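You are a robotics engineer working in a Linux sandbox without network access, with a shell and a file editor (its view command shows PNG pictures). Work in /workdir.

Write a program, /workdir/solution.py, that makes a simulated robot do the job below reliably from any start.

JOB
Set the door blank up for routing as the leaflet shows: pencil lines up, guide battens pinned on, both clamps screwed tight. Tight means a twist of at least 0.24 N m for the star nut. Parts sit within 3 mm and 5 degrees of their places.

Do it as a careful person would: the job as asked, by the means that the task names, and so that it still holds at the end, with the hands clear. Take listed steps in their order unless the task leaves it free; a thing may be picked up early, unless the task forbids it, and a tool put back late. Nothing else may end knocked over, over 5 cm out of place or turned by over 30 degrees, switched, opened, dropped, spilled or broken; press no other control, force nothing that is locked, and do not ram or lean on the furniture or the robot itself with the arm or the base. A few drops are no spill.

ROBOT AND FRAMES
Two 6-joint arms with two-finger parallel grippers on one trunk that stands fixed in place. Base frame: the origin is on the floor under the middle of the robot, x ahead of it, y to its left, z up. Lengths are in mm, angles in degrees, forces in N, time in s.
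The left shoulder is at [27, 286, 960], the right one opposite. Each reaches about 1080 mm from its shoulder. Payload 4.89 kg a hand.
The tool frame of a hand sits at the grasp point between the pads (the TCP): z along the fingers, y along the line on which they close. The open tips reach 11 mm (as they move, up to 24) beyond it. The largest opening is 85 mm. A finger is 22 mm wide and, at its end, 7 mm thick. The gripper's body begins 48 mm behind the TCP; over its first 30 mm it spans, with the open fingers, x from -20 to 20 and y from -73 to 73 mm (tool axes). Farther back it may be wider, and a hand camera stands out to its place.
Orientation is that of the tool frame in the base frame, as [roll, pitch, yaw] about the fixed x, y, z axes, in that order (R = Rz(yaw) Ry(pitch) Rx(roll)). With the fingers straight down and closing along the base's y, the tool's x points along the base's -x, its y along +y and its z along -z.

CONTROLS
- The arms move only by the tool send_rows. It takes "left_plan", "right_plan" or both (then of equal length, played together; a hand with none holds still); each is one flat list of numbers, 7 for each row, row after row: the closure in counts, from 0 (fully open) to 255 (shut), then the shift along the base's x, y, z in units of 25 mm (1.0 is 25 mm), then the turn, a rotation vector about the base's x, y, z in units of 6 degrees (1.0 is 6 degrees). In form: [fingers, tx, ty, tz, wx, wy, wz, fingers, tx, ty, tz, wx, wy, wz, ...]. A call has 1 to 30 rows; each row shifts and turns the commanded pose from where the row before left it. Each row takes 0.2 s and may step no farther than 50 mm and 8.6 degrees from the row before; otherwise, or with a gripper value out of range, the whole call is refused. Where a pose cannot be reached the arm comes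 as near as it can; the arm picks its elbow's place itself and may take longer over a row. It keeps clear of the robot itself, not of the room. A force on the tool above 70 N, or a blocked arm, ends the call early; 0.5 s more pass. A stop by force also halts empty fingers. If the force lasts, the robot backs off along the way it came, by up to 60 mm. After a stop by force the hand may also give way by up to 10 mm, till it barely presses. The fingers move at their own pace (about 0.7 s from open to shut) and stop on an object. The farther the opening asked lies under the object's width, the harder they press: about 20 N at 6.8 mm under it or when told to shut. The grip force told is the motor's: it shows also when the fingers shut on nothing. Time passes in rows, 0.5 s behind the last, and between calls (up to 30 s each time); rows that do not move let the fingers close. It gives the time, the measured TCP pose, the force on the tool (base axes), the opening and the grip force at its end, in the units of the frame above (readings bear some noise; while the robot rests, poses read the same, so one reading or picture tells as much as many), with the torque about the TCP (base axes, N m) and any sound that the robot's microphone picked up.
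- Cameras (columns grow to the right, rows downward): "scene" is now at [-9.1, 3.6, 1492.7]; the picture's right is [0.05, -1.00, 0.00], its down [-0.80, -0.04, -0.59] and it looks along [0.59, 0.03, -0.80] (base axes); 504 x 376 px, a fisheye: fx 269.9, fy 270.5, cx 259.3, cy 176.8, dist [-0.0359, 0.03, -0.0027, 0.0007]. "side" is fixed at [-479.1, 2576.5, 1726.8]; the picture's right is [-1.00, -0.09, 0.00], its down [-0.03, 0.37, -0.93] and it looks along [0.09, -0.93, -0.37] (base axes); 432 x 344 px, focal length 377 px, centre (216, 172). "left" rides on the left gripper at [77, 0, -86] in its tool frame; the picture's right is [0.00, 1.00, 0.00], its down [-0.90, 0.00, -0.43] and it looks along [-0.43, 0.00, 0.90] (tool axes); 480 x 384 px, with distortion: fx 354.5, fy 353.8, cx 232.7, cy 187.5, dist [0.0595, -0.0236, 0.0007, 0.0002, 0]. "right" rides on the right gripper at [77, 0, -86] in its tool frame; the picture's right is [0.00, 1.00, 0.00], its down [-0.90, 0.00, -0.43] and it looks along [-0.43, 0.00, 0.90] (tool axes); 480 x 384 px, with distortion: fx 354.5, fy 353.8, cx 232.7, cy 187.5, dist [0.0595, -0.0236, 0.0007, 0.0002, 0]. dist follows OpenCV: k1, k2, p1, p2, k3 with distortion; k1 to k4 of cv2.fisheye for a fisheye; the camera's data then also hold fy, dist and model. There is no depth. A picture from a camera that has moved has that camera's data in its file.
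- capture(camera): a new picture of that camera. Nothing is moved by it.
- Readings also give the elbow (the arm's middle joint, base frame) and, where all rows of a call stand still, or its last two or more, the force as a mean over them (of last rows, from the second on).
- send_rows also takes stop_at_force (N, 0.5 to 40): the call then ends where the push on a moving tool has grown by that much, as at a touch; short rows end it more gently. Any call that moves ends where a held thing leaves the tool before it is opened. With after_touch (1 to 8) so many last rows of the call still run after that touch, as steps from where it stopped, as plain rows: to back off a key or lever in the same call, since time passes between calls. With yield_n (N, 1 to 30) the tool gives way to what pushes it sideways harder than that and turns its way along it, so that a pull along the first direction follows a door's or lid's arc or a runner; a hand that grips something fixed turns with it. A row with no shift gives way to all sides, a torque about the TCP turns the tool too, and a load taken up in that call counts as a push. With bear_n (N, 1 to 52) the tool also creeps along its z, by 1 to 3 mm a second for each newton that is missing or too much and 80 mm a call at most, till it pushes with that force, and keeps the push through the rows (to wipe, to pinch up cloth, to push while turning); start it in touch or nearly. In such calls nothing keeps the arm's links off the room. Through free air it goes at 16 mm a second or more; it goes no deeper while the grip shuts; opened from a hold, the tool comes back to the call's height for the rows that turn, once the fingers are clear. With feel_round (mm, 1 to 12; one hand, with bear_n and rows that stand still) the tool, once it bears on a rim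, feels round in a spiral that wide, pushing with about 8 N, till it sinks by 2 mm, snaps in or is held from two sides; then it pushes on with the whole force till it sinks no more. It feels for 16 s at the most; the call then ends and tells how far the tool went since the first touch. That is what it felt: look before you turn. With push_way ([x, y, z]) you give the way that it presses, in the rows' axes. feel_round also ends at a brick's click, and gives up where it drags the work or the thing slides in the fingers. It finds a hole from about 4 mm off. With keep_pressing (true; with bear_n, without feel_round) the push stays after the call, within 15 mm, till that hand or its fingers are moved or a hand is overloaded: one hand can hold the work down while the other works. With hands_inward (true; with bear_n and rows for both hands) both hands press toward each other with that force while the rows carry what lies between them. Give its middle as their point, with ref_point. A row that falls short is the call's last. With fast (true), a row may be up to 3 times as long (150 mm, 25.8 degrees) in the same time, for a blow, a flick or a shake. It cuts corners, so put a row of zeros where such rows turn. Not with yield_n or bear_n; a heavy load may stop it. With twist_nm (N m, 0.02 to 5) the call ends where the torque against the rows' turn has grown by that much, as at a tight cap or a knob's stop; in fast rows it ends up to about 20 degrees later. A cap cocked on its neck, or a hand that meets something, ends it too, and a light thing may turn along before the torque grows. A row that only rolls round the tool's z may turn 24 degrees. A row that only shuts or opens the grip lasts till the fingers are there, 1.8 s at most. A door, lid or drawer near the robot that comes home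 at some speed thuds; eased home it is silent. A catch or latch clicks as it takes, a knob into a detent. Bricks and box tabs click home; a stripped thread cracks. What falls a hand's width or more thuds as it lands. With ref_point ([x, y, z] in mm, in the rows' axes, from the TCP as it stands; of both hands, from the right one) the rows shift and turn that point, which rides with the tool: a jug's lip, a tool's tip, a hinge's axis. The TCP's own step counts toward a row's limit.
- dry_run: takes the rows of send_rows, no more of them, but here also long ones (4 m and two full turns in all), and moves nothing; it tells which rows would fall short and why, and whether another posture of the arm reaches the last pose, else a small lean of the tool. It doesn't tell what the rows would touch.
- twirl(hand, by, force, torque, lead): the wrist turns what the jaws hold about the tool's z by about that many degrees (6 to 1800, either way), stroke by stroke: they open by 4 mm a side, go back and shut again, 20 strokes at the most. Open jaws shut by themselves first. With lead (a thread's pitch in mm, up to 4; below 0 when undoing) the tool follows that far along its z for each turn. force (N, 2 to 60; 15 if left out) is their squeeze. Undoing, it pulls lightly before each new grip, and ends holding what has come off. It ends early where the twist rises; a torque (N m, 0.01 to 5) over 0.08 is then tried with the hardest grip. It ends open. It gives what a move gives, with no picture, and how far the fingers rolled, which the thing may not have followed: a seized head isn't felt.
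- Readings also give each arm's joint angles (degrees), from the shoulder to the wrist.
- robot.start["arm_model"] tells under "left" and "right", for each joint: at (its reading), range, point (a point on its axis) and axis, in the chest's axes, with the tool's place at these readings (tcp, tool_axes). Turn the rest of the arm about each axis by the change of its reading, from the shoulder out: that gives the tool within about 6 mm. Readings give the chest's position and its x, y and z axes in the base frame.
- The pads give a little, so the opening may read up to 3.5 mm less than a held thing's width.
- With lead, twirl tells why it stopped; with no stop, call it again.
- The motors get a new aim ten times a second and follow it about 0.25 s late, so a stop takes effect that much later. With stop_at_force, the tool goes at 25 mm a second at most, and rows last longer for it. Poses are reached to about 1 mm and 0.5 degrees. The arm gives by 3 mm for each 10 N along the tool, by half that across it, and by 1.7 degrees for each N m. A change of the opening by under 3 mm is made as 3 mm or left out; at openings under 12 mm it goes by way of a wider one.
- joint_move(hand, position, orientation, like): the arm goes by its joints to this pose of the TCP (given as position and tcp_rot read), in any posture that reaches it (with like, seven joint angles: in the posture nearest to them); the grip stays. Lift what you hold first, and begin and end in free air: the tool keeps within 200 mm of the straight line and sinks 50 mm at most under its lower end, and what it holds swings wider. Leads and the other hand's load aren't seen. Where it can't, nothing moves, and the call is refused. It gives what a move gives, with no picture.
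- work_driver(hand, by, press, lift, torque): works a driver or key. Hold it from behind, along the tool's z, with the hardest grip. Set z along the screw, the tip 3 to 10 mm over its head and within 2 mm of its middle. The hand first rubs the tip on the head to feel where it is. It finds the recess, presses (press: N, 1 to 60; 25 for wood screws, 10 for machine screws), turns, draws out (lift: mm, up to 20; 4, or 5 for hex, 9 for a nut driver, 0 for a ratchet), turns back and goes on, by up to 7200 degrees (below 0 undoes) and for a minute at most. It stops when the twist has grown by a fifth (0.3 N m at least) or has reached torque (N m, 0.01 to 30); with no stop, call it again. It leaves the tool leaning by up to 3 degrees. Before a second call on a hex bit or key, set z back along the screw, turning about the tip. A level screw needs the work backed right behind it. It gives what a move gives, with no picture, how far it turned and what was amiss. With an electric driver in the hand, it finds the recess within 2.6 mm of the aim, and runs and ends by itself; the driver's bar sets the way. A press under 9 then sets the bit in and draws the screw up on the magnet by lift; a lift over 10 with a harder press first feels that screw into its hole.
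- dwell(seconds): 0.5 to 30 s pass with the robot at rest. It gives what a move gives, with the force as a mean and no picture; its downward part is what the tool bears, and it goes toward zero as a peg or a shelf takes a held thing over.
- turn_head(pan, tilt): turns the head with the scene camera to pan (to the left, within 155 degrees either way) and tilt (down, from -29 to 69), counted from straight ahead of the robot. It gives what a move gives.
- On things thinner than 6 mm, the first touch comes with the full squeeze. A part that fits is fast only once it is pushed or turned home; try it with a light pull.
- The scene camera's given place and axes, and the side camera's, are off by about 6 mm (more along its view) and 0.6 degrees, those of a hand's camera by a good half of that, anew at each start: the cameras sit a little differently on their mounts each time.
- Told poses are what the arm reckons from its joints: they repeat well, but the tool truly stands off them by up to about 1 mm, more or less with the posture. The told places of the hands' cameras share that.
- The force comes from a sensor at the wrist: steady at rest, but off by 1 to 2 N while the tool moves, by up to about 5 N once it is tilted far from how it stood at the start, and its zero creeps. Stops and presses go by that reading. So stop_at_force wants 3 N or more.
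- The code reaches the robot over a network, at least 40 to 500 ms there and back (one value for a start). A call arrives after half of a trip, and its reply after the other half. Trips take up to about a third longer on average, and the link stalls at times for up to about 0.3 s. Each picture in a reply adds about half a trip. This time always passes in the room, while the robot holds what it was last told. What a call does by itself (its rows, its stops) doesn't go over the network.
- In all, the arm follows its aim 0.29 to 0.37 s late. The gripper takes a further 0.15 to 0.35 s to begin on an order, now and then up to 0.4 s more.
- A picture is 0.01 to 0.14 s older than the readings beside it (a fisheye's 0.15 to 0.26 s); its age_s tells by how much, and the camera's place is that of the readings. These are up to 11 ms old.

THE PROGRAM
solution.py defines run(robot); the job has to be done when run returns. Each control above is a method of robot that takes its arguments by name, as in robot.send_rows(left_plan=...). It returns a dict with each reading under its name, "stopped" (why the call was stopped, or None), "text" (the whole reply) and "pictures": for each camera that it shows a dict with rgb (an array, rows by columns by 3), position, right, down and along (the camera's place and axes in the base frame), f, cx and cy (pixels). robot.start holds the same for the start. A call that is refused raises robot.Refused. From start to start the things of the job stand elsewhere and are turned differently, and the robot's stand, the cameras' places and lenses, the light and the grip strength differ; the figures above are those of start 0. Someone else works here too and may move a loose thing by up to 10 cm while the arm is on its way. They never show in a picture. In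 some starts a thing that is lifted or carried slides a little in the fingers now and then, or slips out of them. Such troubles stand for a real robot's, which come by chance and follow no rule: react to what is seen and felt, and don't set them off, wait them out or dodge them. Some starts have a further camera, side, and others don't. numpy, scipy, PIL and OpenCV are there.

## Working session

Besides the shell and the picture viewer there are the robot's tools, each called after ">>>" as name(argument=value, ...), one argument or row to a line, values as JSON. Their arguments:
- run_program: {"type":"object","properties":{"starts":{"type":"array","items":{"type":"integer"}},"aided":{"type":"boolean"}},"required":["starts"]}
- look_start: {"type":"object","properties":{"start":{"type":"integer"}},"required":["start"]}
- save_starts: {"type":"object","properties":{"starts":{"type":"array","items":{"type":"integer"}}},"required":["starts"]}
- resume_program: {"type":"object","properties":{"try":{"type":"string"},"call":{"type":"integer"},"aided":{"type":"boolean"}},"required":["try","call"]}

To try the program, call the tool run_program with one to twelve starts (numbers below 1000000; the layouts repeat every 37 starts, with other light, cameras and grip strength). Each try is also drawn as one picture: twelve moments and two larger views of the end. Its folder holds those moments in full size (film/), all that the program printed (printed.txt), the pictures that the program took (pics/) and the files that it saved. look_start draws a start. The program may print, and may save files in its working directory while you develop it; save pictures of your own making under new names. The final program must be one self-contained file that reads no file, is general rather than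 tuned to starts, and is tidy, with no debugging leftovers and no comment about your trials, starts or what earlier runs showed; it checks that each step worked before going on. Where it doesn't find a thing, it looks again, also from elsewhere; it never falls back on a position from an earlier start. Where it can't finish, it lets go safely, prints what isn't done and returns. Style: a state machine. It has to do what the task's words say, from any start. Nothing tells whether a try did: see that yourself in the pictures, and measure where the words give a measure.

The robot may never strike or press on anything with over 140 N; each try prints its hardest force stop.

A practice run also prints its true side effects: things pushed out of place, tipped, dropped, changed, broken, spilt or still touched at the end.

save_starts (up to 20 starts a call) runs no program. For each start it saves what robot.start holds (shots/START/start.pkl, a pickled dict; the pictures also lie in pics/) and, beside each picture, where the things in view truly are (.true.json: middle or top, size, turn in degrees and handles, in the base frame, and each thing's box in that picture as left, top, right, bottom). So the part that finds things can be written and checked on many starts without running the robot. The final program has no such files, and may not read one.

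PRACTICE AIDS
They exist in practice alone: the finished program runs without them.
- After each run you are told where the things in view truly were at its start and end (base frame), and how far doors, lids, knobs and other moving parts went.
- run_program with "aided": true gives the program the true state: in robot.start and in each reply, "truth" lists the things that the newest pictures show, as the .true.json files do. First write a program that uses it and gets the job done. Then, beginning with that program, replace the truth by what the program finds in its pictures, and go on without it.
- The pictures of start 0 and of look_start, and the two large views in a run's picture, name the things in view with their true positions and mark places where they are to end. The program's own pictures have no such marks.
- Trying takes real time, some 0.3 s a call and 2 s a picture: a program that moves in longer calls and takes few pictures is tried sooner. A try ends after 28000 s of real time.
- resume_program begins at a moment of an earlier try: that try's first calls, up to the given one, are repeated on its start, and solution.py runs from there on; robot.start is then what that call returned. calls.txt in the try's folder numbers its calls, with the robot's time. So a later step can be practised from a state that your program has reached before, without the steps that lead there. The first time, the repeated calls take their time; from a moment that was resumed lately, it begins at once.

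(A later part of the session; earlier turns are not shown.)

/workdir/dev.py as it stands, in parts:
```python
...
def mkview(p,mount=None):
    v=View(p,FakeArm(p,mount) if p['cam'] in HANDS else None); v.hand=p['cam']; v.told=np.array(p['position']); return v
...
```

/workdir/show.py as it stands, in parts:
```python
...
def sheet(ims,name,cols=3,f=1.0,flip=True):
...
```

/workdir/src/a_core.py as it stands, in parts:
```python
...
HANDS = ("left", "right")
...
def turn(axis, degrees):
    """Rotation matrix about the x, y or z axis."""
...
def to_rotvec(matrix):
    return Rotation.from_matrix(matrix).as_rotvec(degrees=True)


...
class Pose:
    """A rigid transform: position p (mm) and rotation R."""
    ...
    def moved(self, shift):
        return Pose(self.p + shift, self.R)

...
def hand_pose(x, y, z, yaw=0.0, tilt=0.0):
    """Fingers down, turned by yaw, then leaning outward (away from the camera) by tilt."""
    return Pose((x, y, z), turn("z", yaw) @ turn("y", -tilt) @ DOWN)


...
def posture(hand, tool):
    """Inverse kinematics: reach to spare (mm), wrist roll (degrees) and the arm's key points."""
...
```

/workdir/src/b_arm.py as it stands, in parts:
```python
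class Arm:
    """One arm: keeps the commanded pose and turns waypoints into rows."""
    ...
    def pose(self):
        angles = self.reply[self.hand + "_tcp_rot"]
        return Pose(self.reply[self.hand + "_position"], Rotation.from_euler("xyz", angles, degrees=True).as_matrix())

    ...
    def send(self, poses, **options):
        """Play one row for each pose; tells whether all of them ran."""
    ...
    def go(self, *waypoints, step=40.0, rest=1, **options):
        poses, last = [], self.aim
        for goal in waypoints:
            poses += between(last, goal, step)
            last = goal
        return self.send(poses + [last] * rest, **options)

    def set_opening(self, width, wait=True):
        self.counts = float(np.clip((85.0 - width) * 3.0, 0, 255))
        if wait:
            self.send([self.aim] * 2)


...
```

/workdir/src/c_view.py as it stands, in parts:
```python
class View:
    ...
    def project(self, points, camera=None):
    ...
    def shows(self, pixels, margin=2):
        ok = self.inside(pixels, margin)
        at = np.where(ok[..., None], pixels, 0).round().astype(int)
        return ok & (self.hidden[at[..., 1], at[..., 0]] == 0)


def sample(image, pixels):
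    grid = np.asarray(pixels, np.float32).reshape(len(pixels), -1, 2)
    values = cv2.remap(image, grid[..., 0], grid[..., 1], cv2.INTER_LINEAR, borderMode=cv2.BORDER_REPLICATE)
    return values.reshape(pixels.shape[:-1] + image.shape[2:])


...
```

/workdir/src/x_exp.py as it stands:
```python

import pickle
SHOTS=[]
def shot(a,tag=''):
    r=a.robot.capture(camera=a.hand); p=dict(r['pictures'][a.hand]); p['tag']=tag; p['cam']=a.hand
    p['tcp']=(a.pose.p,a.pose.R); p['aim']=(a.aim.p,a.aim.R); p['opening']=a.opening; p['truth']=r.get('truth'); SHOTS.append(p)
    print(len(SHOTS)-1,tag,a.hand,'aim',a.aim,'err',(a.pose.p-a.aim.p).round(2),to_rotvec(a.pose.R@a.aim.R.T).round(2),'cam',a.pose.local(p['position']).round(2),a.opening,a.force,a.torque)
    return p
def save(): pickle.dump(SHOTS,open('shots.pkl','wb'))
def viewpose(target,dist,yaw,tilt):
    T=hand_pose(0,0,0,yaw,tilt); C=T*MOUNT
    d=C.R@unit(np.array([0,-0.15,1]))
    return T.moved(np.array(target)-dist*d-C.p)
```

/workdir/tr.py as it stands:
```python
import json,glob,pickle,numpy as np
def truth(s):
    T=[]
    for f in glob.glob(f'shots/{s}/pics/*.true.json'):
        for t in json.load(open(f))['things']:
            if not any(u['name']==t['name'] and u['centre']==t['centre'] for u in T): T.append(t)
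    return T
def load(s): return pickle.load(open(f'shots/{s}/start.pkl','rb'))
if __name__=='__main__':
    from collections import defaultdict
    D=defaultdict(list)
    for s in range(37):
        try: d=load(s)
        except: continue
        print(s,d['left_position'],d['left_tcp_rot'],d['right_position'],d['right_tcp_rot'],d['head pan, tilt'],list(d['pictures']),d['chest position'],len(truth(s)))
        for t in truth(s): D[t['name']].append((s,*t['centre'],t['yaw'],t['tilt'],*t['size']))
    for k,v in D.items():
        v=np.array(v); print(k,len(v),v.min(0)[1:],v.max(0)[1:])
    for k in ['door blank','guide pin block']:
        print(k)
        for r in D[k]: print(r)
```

View /workdir/v/a.png

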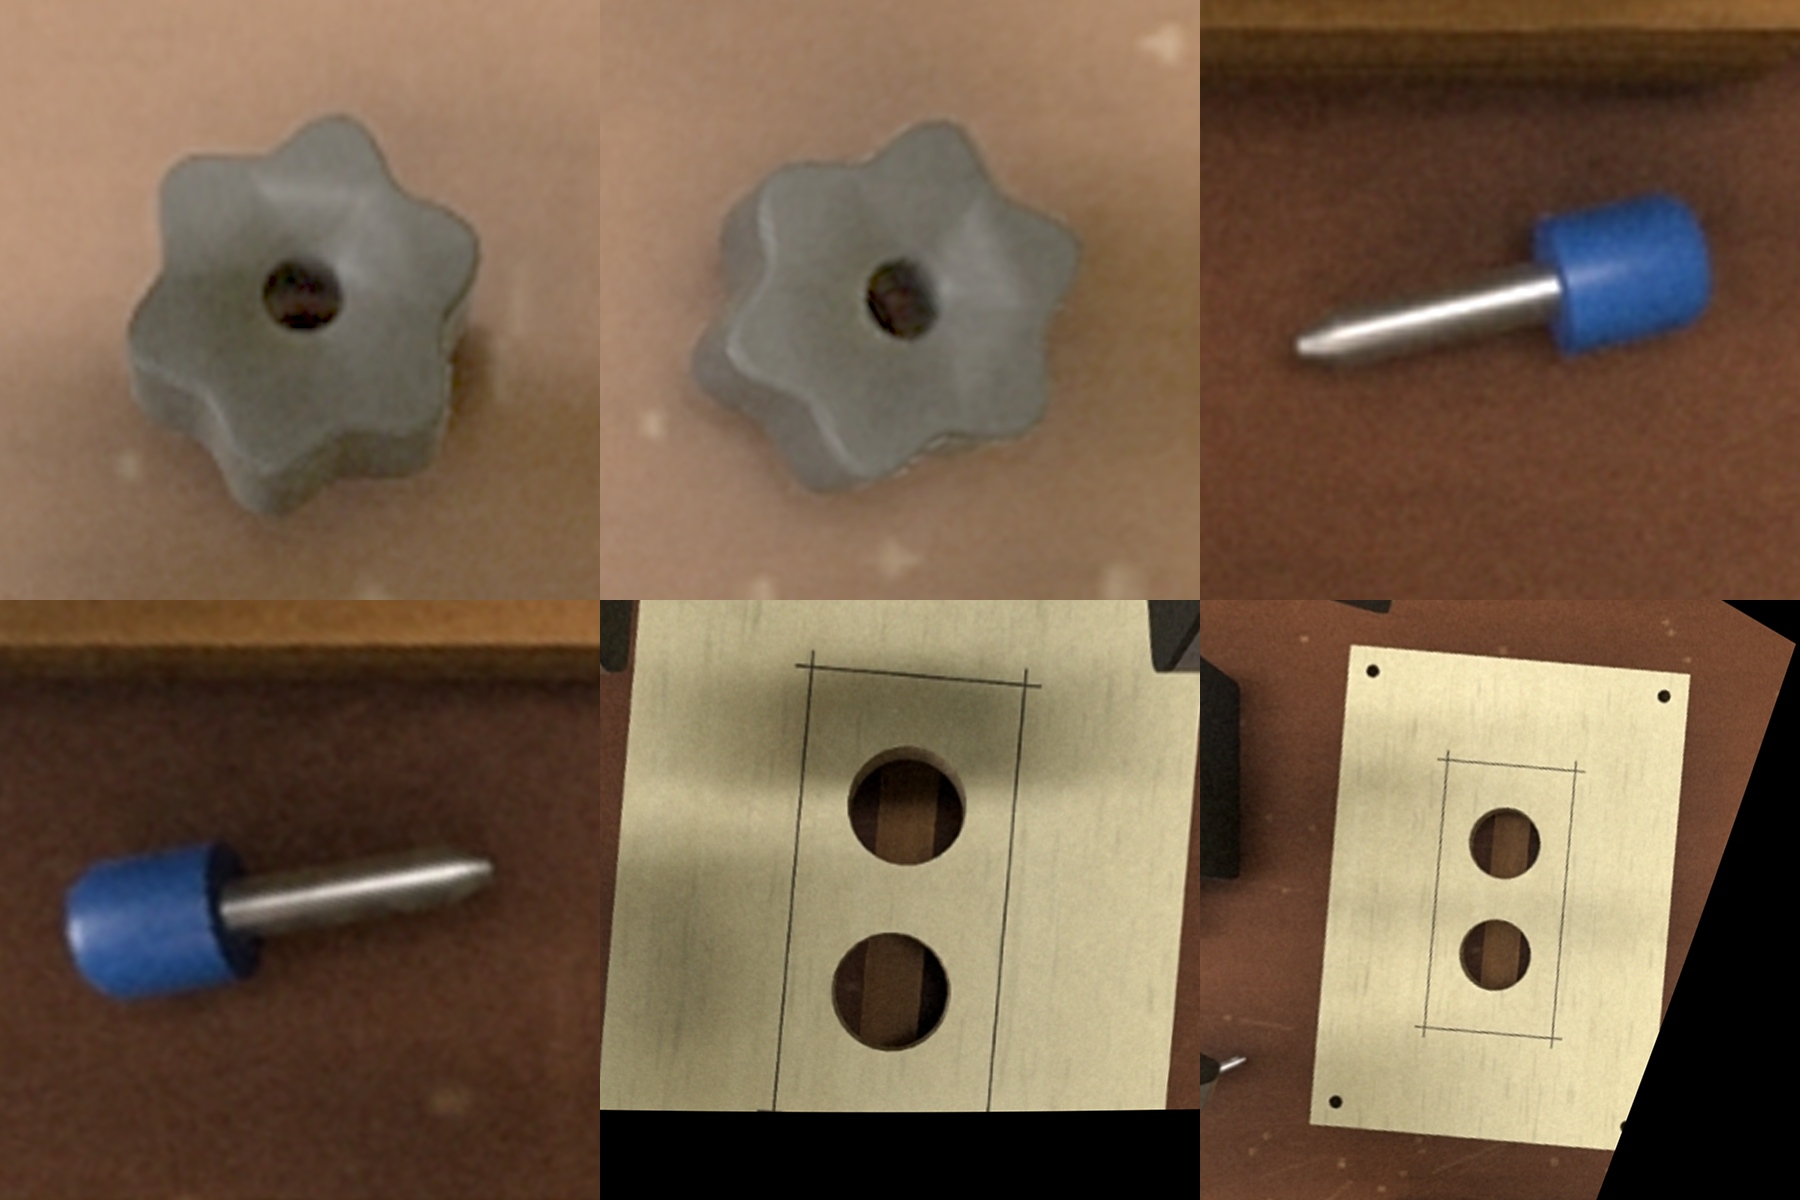

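```bash
cd /workdir; cat > t6.py <<'E'
from tr import *; from show import sheet
ims=[]
for s in (3,5,6,7,9,12,13,19,22,25,28,36):
    d=load(s); ims+=[(s,d['pictures']['left']['rgb']),(s,d['pictures']['right']['rgb'])]
sheet(ims,'v/a.png',6,0.68)
E
python3 t6.py
```

```text
(no output)
```

View /workdir/v/a.png

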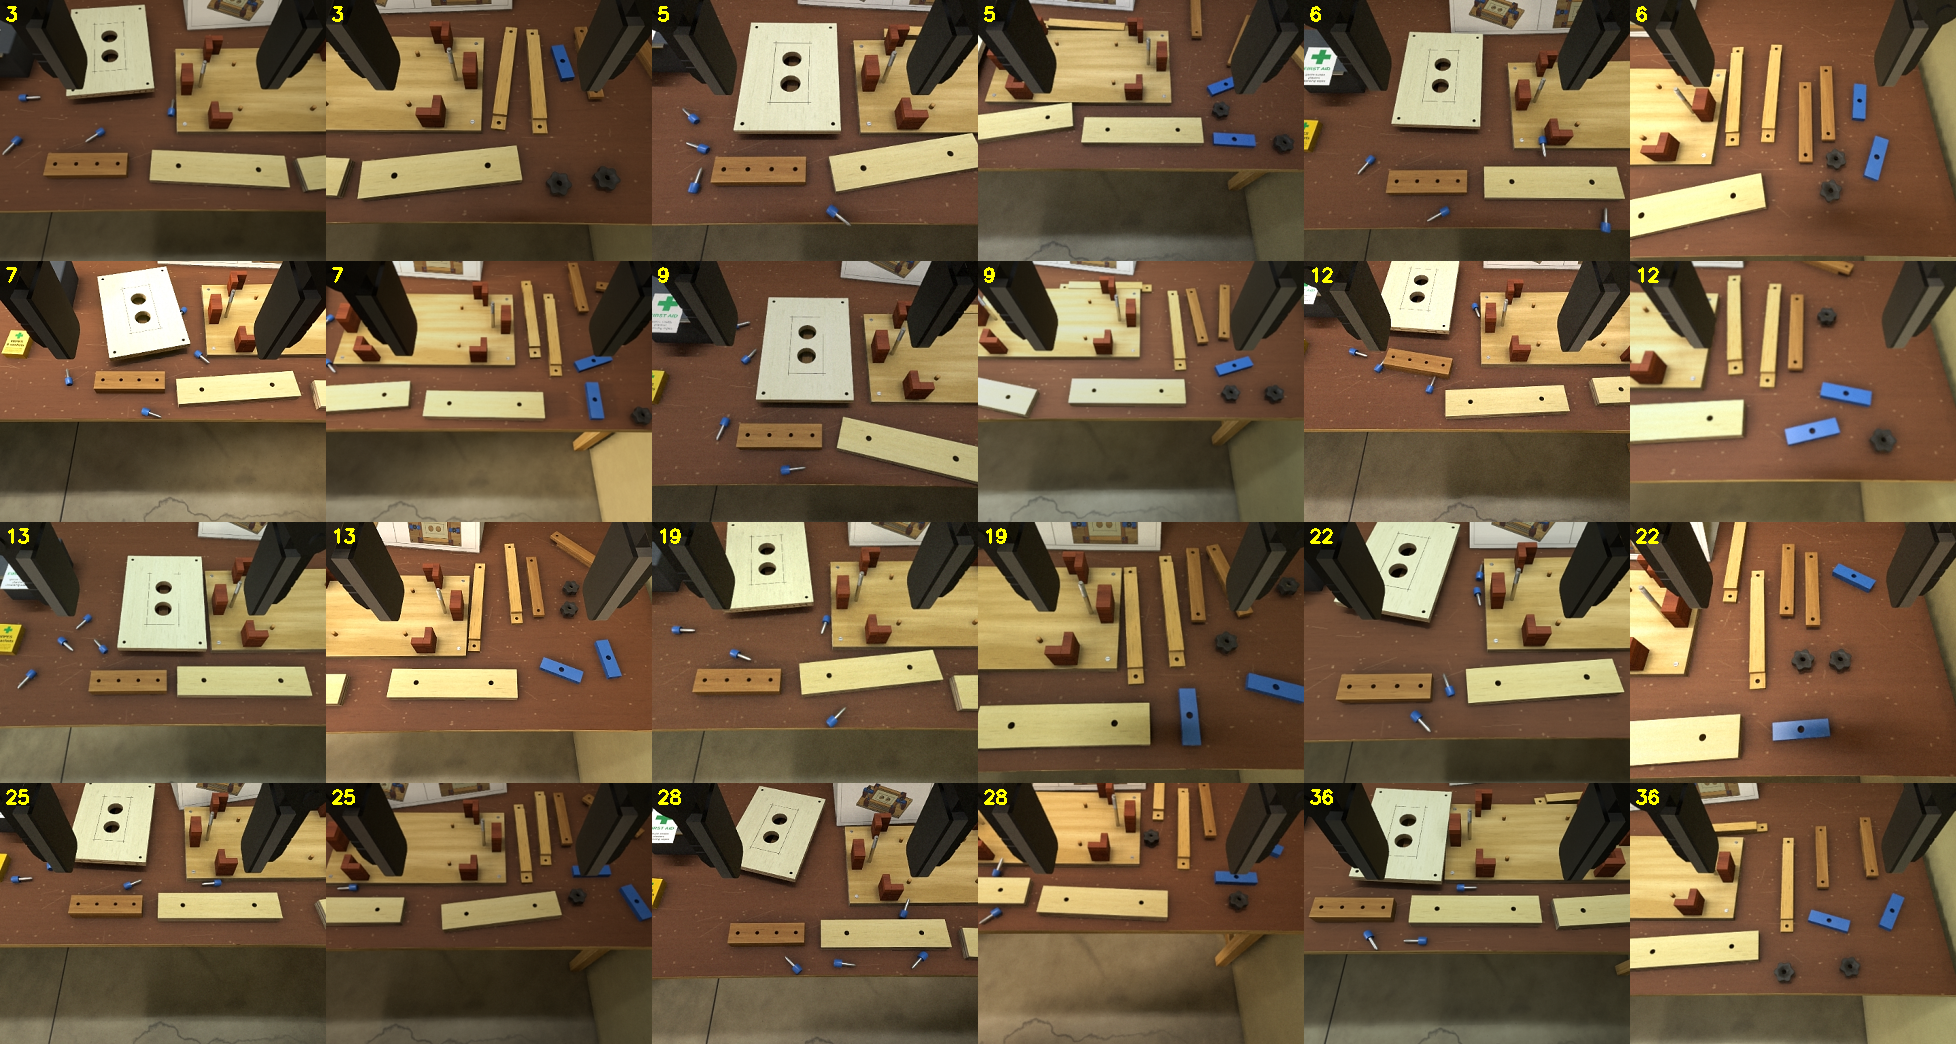

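```bash
cd /workdir; cat > t7.py <<'E'
exec(open('dev.py').read())
from tr import *
from collections import defaultdict
def startview(d,h):
    p=dict(d['pictures'][h]); p['cam']=h; p['tcp']=(d[h+'_position'],np.eye(3)); return mkview(p)
St=defaultdict(list)
for s in range(37):
    d=load(s)
    for h in HANDS:
        v=startview(d,h); L=np.log(cv2.GaussianBlur(v.rgb,(0,0),1)+6)
        X,Y=np.meshgrid(np.arange(610,1100,5.),np.arange(-550,550,5.)); uv=v.project(np.stack([X,Y,X*0+740],-1)).reshape(-1,2); uv=uv[v.shows(uv)]
        c=sample(L,uv); f=lambda c:np.c_[c[:,0]-c[:,1],c[:,1]-c[:,2],c[:,1]]
        c=f(c); red=(c[:,0]-c[:,1]>0.0)&(c[:,0]>0.2); ref=np.median(c[red],0); St['ref'].append(np.r_[ref,red.mean()])
        e=c[red]-ref; St['table'].append(np.r_[np.percentile(e,5,axis=0),np.percentile(e,95,axis=0)])
        for t in truth(s):
            P=np.array(t['centre']); 
            if t['name']=='guide pin': P=P+turn('z',t['yaw'])@[0,-13,0]
            else: P=P+turn('z',t['yaw'])@[min(30,t['size'][0]*.3)*(t['size'][0]>25),t['size'][1]*.3*(t['size'][1]>100),t['size'][2]/2]
            u=v.project(P[None])
            if v.shows(u,6)[0]:
                q=f(sample(L,u))[0]-ref; St[t['name']].append(np.r_[q,q[1]-q[0]])
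for k,a in St.items(): print(k,len(a)); print(np.percentile(a,[0,5,50,95,100],axis=0).T)
E
python3 t7.py
```

```text
ref 74
[[0.3  0.33 0.4  0.46 0.51]
 [0.21 0.28 0.34 0.41 0.48]
 [3.22 4.   4.32 4.57 4.69]
 [0.11 0.24 0.46 0.63 0.92]]
table 74
[[-0.11 -0.07 -0.05 -0.03 -0.03]
 [-0.25 -0.1  -0.06 -0.04 -0.03]
 [-0.57 -0.41 -0.25 -0.19 -0.16]
 [ 0.01  0.02  0.05  0.22  0.25]
 [ 0.01  0.03  0.06  0.09  0.12]
 [ 0.07  0.07  0.14  0.22  0.29]]
guide pin 142
[[-1.05 -0.97 -0.78 -0.29 -0.01]
 [-0.87 -0.84 -0.77 -0.22  0.22]
 [-0.34 -0.08  0.34  0.63  1.  ]
 [-0.19 -0.1   0.03  0.13  0.26]]
backing strip 78
[[-0.43 -0.4  -0.32 -0.3  -0.27]
 [-0.21 -0.11  0.02  0.06  0.11]
 [ 0.87  0.94  1.04  1.17  1.24]
 [ 0.15  0.29  0.35  0.37  0.39]]
guide pin block 37
[[-0.09 -0.08 -0.06 -0.04 -0.03]
 [ 0.2   0.2   0.23  0.26  0.26]
 [ 0.31  0.42  0.47  0.52  0.55]
 [ 0.25  0.26  0.29  0.33  0.34]]
long guide batten 67
[[-0.39 -0.34 -0.21 -0.17 -0.15]
 [-0.04  0.07  0.18  0.25  0.3 ]
 [ 0.84  0.87  0.94  1.    1.09]
 [ 0.34  0.37  0.4   0.44  0.46]]
short guide batten 47
[[-0.09 -0.08 -0.05  0.    0.01]
 [ 0.25  0.25  0.3   0.37  0.4 ]
 [ 0.27  0.31  0.41  0.53  0.56]
 [ 0.27  0.32  0.35  0.4   0.42]]
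clamp bar 55
[[-1.08 -1.05 -0.95 -0.77 -0.58]
 [-0.94 -0.9  -0.83 -0.73 -0.6 ]
 [ 0.04  0.25  0.37  0.51  0.82]
 [-0.05  0.04  0.11  0.2   0.24]]
star nut 63
[[-0.4  -0.36 -0.34 -0.21 -0.12]
 [-0.27 -0.27 -0.23 -0.13 -0.08]
 [-0.79 -0.57 -0.28 -0.09  0.01]
 [ 0.02  0.07  0.1   0.16  0.19]]
door blank 33
[[-0.41 -0.4  -0.38 -0.36 -0.35]
 [-0.33 -0.27 -0.14 -0.12 -0.12]
 [ 0.87  1.02  1.11  1.18  1.19]
 [ 0.08  0.12  0.24  0.26  0.28]]
blank rest 3
[[-0.39 -0.39 -0.39 -0.38 -0.38]
 [-0.16 -0.16 -0.13 -0.13 -0.13]
 [ 1.07  1.08  1.13  1.15  1.15]
 [ 0.23  0.23  0.25  0.26  0.26]]
```

```bash
cd /workdir; cat > exp3.py <<'E'
def run(robot):
    np.set_printoptions(suppress=True)
    L,R=Arm(robot,'left'),Arm(robot,'right')
    def other(tag):
        p=shot(R,tag); p['other']=(L.pose.p,L.pose.R,L.opening)
    L.go(hand_pose(620,60,980,0),rest=2)
    R.go(viewpose((620,60,1010),260,90,55),rest=2); print(posture('right',R.aim)[:2])
    other('side')
    L.set_opening(24); other('side')
    L.go(hand_pose(620,60,980,-90),rest=2); other('front')
    L.set_opening(85); other('front')
    L.set_opening(24)
    R.go(viewpose((620,60,965),170,90,60),rest=2); other('front near')
    L.go(hand_pose(620,60,980,0),rest=2); other('side near')
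    L.go(hand_pose(500,400,1100,0))
    R.go(hand_pose(700,-300,950)); 
    for d in (0.1,0.2,0.3,0.5,1,-0.2,-0.2,-0.3,-1,2,-0.3):
        p0=R.pose.p; R.send([R.aim.moved([d,d,d])]); p1=R.pose.p; R.send([R.aim]); print(d,(p1-p0).round(2),(R.pose.p-p0).round(2),(R.pose.p-R.aim.p).round(2))
    for d in (0.05,0.1,0.2,-0.1,-0.3):
        p0=R.pose; R.send([Pose(R.aim.p,turn('z',d)@R.aim.R)]*2); print(d,to_rotvec(R.pose.R@p0.R.T).round(2))
    for g in ((750,-250,900),(800,-350,850),(700,-300,950))*2:
        R.aim=R.pose; R.go(hand_pose(*g),rest=0); a=R.pose.p-R.aim.p; R.send([R.aim]); print(a.round(2),(R.pose.p-R.aim.p).round(2))
    R.set_opening(36); R.aim=R.pose
    R.go(hand_pose(936,-402,830,0,10)); R.aim=R.pose; R.go(hand_pose(936,-402,768,0,10),step=10)
    for w in (22,17,12,5,1,0):
        R.set_opening(w); print(w,R.counts,R.opening,R.reply['right_grasp_force'],R.force)
    shot(R,'held'); R.go(hand_pose(936,-402,810,0,10)); shot(R,'held'); print(R.force)
    R.go(hand_pose(936,-402,769,0,10),step=10); R.set_opening(36); R.go(hand_pose(900,-402,860,0,10)); shot(R,'after')
    save()
E
cat src/a_core.py src/b_arm.py src/x_exp.py exp3.py > solution.py
```

```text
(no output)
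```

>>> run_program(
  starts=[0],
  aided=true,
)

```text
start 0: the program ran to its end; ended at 99 s after 71 calls; force stops 0; side effects: none; picture: runs/005_start0/film.png
truly, at the start (base frame, mm): door blank middle [858.0, 323.0, 768.0], turned -5.0 degrees; guide pin middle [765.0, 483.0, 747.0], turned -157.0 degrees; guide pin middle [627.0, 273.0, 747.0], turned 13.0 degrees; guide pin middle [620.0, 96.0, 747.0], turned 32.0 degrees; guide pin middle [627.0, 343.0, 747.0], turned -170.0 degrees; backing strip middle [694.0, 86.0, 749.0], turned -84.0 degrees; long guide batten middle [910.0, -269.0, 748.0], turned -5.0 degrees; short guide batten middle [936.0, -402.0, 748.0], turned -90.0 degrees; clamp bar middle [992.0, -496.0, 746.0], turned 104.0 degrees; backing strip middle [675.0, -249.0, 749.0], turned -87.0 degrees; long guide batten middle [846.0, -336.0, 748.0], turned -6.0 degrees; short guide batten middle [863.0, -536.0, 748.0], turned -163.0 degrees; clamp bar middle [671.0, -565.0, 746.0], turned -178.0 degrees; star nut middle [626.0, -415.0, 750.0], turned -157.0 degrees; star nut middle [734.0, -429.0, 750.0], turned -133.0 degrees; guide pin block middle [670.0, 315.0, 751.0], turned -90.0 degrees
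truly, at the end (base frame, mm): door blank middle [858.0, 323.0, 768.0], turned -5.0 degrees; guide pin middle [765.0, 483.0, 747.0], turned -157.0 degrees; guide pin middle [627.0, 273.0, 747.0], turned 13.0 degrees; guide pin middle [620.0, 96.0, 747.0], turned 32.0 degrees; guide pin middle [627.0, 343.0, 747.0], turned -170.0 degrees; backing strip middle [694.0, 86.0, 749.0], turned -84.0 degrees; long guide batten middle [910.0, -269.0, 748.0], turned -5.0 degrees; short guide batten middle [937.0, -402.0, 748.0], turned -90.0 degrees; clamp bar middle [992.0, -496.0, 746.0], turned 104.0 degrees; backing strip middle [675.0, -249.0, 749.0], turned -87.0 degrees; long guide batten middle [846.0, -336.0, 748.0], turned -6.0 degrees; short guide batten middle [863.0, -536.0, 748.0], turned -163.0 degrees; clamp bar middle [671.0, -565.0, 746.0], turned -178.0 degrees; star nut middle [626.0, -415.0, 750.0], turned -157.0 degrees; star nut middle [734.0, -429.0, 750.0], turned -133.0 degrees; leaflet middle [1143.0, -120.0, 873.0], turned -90.0 degrees
59 0.21] [-0.1  -0.06  0.12] cam [ 76.37   0.55 -86.4 ] 85.2 [-0.3  1.9 -3.3] [ 0.24 -0.01  0.07]
1 side right aim (620.0, -72.3, 1104.0; yaw -90.0, lean 55.0) err [0.1  0.59 0.21] [-0.1  -0.06  0.12] cam [ 76.42   0.45 -86.48] 85.2 [-0.3  1.9 -3.3] [ 0.24 -0.01  0.07]
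2 front right aim (620.0, -72.3, 1104.0; yaw -90.0, lean 55.0) err [0.1  0.59 0.21] [-0.1  -0.06  0.12] cam [ 76.42   0.45 -86.48] 85.2 [-0.3  1.9 -3.3] [ 0.24 -0.01  0.07]
3 front right aim (620.0, -72.3, 1104.0; yaw -90.0, lean 55.0) err [0.1  0.59 0.21] [-0.1  -0.06  0.12] cam [ 76.42   0.45 -86.48] 85.2 [-0.3  1.9 -3.3] [ 0.24 -0.01  0.07]
4 front near right aim (620.0, 7.7, 1026.8; yaw -90.0, lean 60.0) err [-0.2   0.3  -0.01] [ 0.1   0.05 -0.11] cam [ 76.23   0.36 -86.63] 85.2 [-0.1  1.6 -3.7] [0.35 0.02 0.13]
5 side near right aim (620.0, 7.7, 1026.8; yaw -90.0, lean 60.0) err [-0.2   0.3  -0.01] [ 0.1   0.05 -0.11] cam [ 76.1    0.36 -86.59] 85.2 [-0.1  1.6 -3.7] [0.35 0.02 0.13]
0.1 [ 0.   0.  -0.1] [ 0.   0.  -0.1] [ 0.  -0.1  0. ]
0.2 [0. 0. 0.] [0. 0. 0.] [-0.2 -0.3 -0.2]
0.3 [0. 0. 0.] [0. 0. 0.] [-0.5 -0.6 -0.5]
0.5 [0.7 1.  1. ] [0.7 1.  1. ] [-0.3 -0.1  0. ]
1 [1.2 1.  1. ] [1.2 1.  1. ] [-0.1 -0.1  0. ]
-0.2 [0.  0.  0.1] [0.  0.  0.1] [0.1 0.1 0.3]
-0.2 [ 0.   0.  -0.1] [0. 0. 0.] [0.3 0.3 0.5]
-0.3 [-0.9 -1.  -0.6] [-0.9 -0.8 -0.8] [-0.3 -0.2  0. ]
-1 [-0.9 -1.  -0.8] [-0.9 -1.  -0.8] [-0.2 -0.2  0.2]
2 [2.2 2.  1.8] [2.2 1.9 1.8] [ 0.  -0.3  0. ]
-0.3 [0. 0. 0.] [0. 0. 0.] [0.3 0.  0.3]
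0.05 [0. 0. 0.]
0.1 [0. 0. 0.]
0.2 [0. 0. 0.]
-0.1 [0. 0. 0.]
-0.3 [0. 0. 0.]
[-0.8  0.  -0.2] [-0.8 -0.1 -0.2]
[ 0.9 -0.3  0. ] [ 0.7 -0.2 -0.1]
[-0.7  0.   0.6] [-0.5 -0.1  0.4]
[ 0.2  0.4 -0.4] [ 0.1  0.3 -0.3]
[0.3 0.1 0.3] [0.1 0.1 0.2]
[-0.2  0.4  0.1] [-0.1  0.4  0.2]
22 189.0 24.0 2.5 [ 0.6 -1.   0.9]
17 204.0 24.0 18.9 [ 0.8 -1.2  0.7]
12 219.0 24.0 18.6 [ 0.4 -1.1  0.8]
5 240.0 24.0 18.9 [ 0.5 -1.4  0.8]
1 252.0 24.0 18.9 [ 0.5 -1.2  0.9]
0 255.0 24.0 18.2 [ 0.4 -1.2  1. ]
6 held right aim (936.0, -402.0, 768.0; yaw 180.0, lean 10.0) err [0.9 0.1 0.4] [0.3  0.1  0.25] cam [ 77.45  -0.33 -86.71] 24.0 [ 0.4 -1.2  1. ] [0.17 0.1  0.04]
7 held right aim (936.0, -402.0, 810.0; yaw 180.0, lean 10.0) err [ 0.8 -0.2  0.1] [0.3  0.1  0.25] cam [ 77.27  -0.03 -86.58] 24.0 [-0.1 -0.9 -0.6] [ 0.13 -0.01  0.02]
[-0.1 -0.9 -0.6]
8 after right aim (900.0, -402.0, 860.0; yaw 180.0, lean 10.0) err [ 0.5 -0.2 -0.1] [0.3  0.1  0.25] cam [ 77.2   -0.03 -86.97] 36.4 [ 0.6 -0.5  1.2] [0.08 0.13 0.01]
```

```bash
cd /workdir && ls && ls src runs && cat src/a_core.py src/b_arm.py
```

```text
cal0.pkl
cam.py
dev.py
exp1.py
exp2.py
exp3.py
explib.py
mont.py
pics
runs
shots
show.py
solution.py
src
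start0
t1.py
t2.py
t3.py
t4.py
t5.py
t6.py
t7.py
tr.py
v
runs:
003_start0
004_start0
005_start0

src:
a_core.py
b_arm.py
c_view.py
x_exp.py
import numpy as np
import cv2
from scipy.spatial.transform import Rotation

HANDS = ("left", "right")
UP = np.array([0.0, 0.0, 1.0])


def turn(axis, degrees):
    """Rotation matrix about the x, y or z axis."""
    c, s = np.cos(np.radians(degrees)), np.sin(np.radians(degrees))
    i, j = {"x": (1, 2), "y": (2, 0), "z": (0, 1)}[axis]
    m = np.eye(3)
    m[i, i], m[i, j], m[j, i], m[j, j] = c, -s, s, c
    return m


def from_rotvec(degrees):
    return cv2.Rodrigues(np.radians(np.asarray(degrees, float)))[0]


def to_rotvec(matrix):
    return Rotation.from_matrix(matrix).as_rotvec(degrees=True)


def wrap(degrees, period=360.0):
    return (degrees + period / 2) % period - period / 2


def unit(v):
    return v / np.linalg.norm(v, axis=-1, keepdims=True)


class Pose:
    """A rigid transform: position p (mm) and rotation R."""

    def __init__(self, p=(0, 0, 0), R=None):
        self.p = np.array(p, float)
        self.R = np.eye(3) if R is None else np.array(R, float)

    def __mul__(self, other):
        return Pose(self.p + self.R @ other.p, self.R @ other.R)

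    def __call__(self, points):
        return np.asarray(points, float) @ self.R.T + self.p

    def inv(self):
        return Pose(-self.R.T @ self.p, self.R.T)

    def local(self, points):
        return (np.asarray(points, float) - self.p) @ self.R

    def moved(self, shift):
        return Pose(self.p + shift, self.R)

    def raised(self, height):
        return self.moved(UP * height)

    def at_height(self, z):
        return self.raised(z - self.p[2])

    @property
    def yaw(self):
        return float(np.degrees(np.arctan2(self.R[1, 0], self.R[0, 0])))

    @property
    def lean(self):
        return float(np.degrees(np.arccos(min(1.0, abs(self.R[2, 2])))))

    def __repr__(self):
        return "(%.1f, %.1f, %.1f; yaw %.1f, lean %.1f)" % (*self.p, self.yaw, self.lean)


def flat(x, y, z, yaw=0.0):
    return Pose((x, y, z), turn("z", yaw))


DOWN = np.diag([-1.0, 1.0, -1.0])
MOUNT = Pose((77, 0, -86.4), turn("y", -25.5) @ turn("z", 90))


def hand_pose(x, y, z, yaw=0.0, tilt=0.0):
    """Fingers down, turned by yaw, then leaning outward (away from the camera) by tilt."""
    return Pose((x, y, z), turn("z", yaw) @ turn("y", -tilt) @ DOWN)


def tip_reach(opening):
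    """How far the fingertips stand beyond the TCP at an opening."""
    return np.sqrt(57.5 ** 2 - (opening / 2 - 5.7) ** 2) - 32.8


def posture(hand, tool):
    """Inverse kinematics: reach to spare (mm), wrist roll (degrees) and the arm's key points."""
    side = 1.0 if hand == "left" else -1.0
    base = np.array([60.0, side * 420.0, 960.0])
    z = tool.R[:, 2]
    wrist = tool.p - 242.0 * z
    w = wrist - base
    heading = np.arctan2(w[1], w[0]) + side * np.arcsin(min(1.0, 134.0 / np.hypot(w[0], w[1])))
    out = np.array([np.cos(heading), np.sin(heading), 0.0])
    inward = side * np.array([out[1], -out[0], 0.0])
    link = side * unit(np.cross(inward, z))
    knuckle = wrist - 100.0 * link
    fore = knuckle - 127.0 * inward
    a, h = (fore - base) @ out, fore[2] - base[2]
    span = np.hypot(a, h)
    rise = np.arctan2(h, a) + np.arccos(np.clip((span ** 2 + 425.0 ** 2 - 392.0 ** 2) / (850.0 * span), -1, 1))
    elbow = base + 7.0 * inward + 425.0 * (np.cos(rise) * out + np.sin(rise) * UP)
    roll = np.degrees(np.arctan2(link @ tool.R[:, 1], -link @ tool.R[:, 0]))
    return 817.0 - span, -roll, np.array([elbow, fore, knuckle, wrist])


class Arm:
    """One arm: keeps the commanded pose and turns waypoints into rows."""

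    def __init__(self, robot, hand):
        self.robot, self.hand = robot, hand
        self.reply = robot.start
        self.aim = self.pose
        self.counts = 0.0
        self.mount = MOUNT

    @property
    def pose(self):
        angles = self.reply[self.hand + "_tcp_rot"]
        return Pose(self.reply[self.hand + "_position"], Rotation.from_euler("xyz", angles, degrees=True).as_matrix())

    @property
    def opening(self):
        return self.reply[self.hand + "_gripper_width"]

    @property
    def force(self):
        return np.array(self.reply[self.hand + "_contact_force"], float)

    @property
    def torque(self):
        return np.array(self.reply[self.hand + "_torque"], float)

    def send(self, poses, **options):
        """Play one row for each pose; tells whether all of them ran."""
        for first in range(0, len(poses), 30):
            plan, last = [], self.aim
            for pose in poses[first:first + 30]:
                plan += [self.counts, *(pose.p - last.p) / 25.0, *to_rotvec(pose.R @ last.R.T) / 6.0]
                last = pose
            self.reply = self.robot.send_rows(**{self.hand + "_plan": [float(v) for v in plan]}, **options)
            self.aim = last
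            if self.reply["stopped"]:
                self.aim = self.pose
                return False
        return True

    def go(self, *waypoints, step=40.0, rest=1, **options):
        poses, last = [], self.aim
        for goal in waypoints:
            poses += between(last, goal, step)
            last = goal
        return self.send(poses + [last] * rest, **options)

    def set_opening(self, width, wait=True):
        self.counts = float(np.clip((85.0 - width) * 3.0, 0, 255))
        if wait:
            self.send([self.aim] * 2)


def between(start, goal, step, turn_step=7.5):
    """Poses along the straight line from start to goal, easing in and out."""
    spin = to_rotvec(goal.R @ start.R.T)
    rows = max(np.linalg.norm(goal.p - start.p) / step, np.linalg.norm(spin) / turn_step)
    if rows < 1e-6:
        return []
    weights = np.ones(int(np.ceil(rows)))
    if step > 10 and rows > 0.5:
        weights = np.r_[0.5, np.ones(int(np.ceil(rows - 1))), 0.5]
    return [Pose(start.p + t * (goal.p - start.p), from_rotvec(t * spin) @ start.R)
            for t in np.cumsum(weights) / weights.sum()]
```

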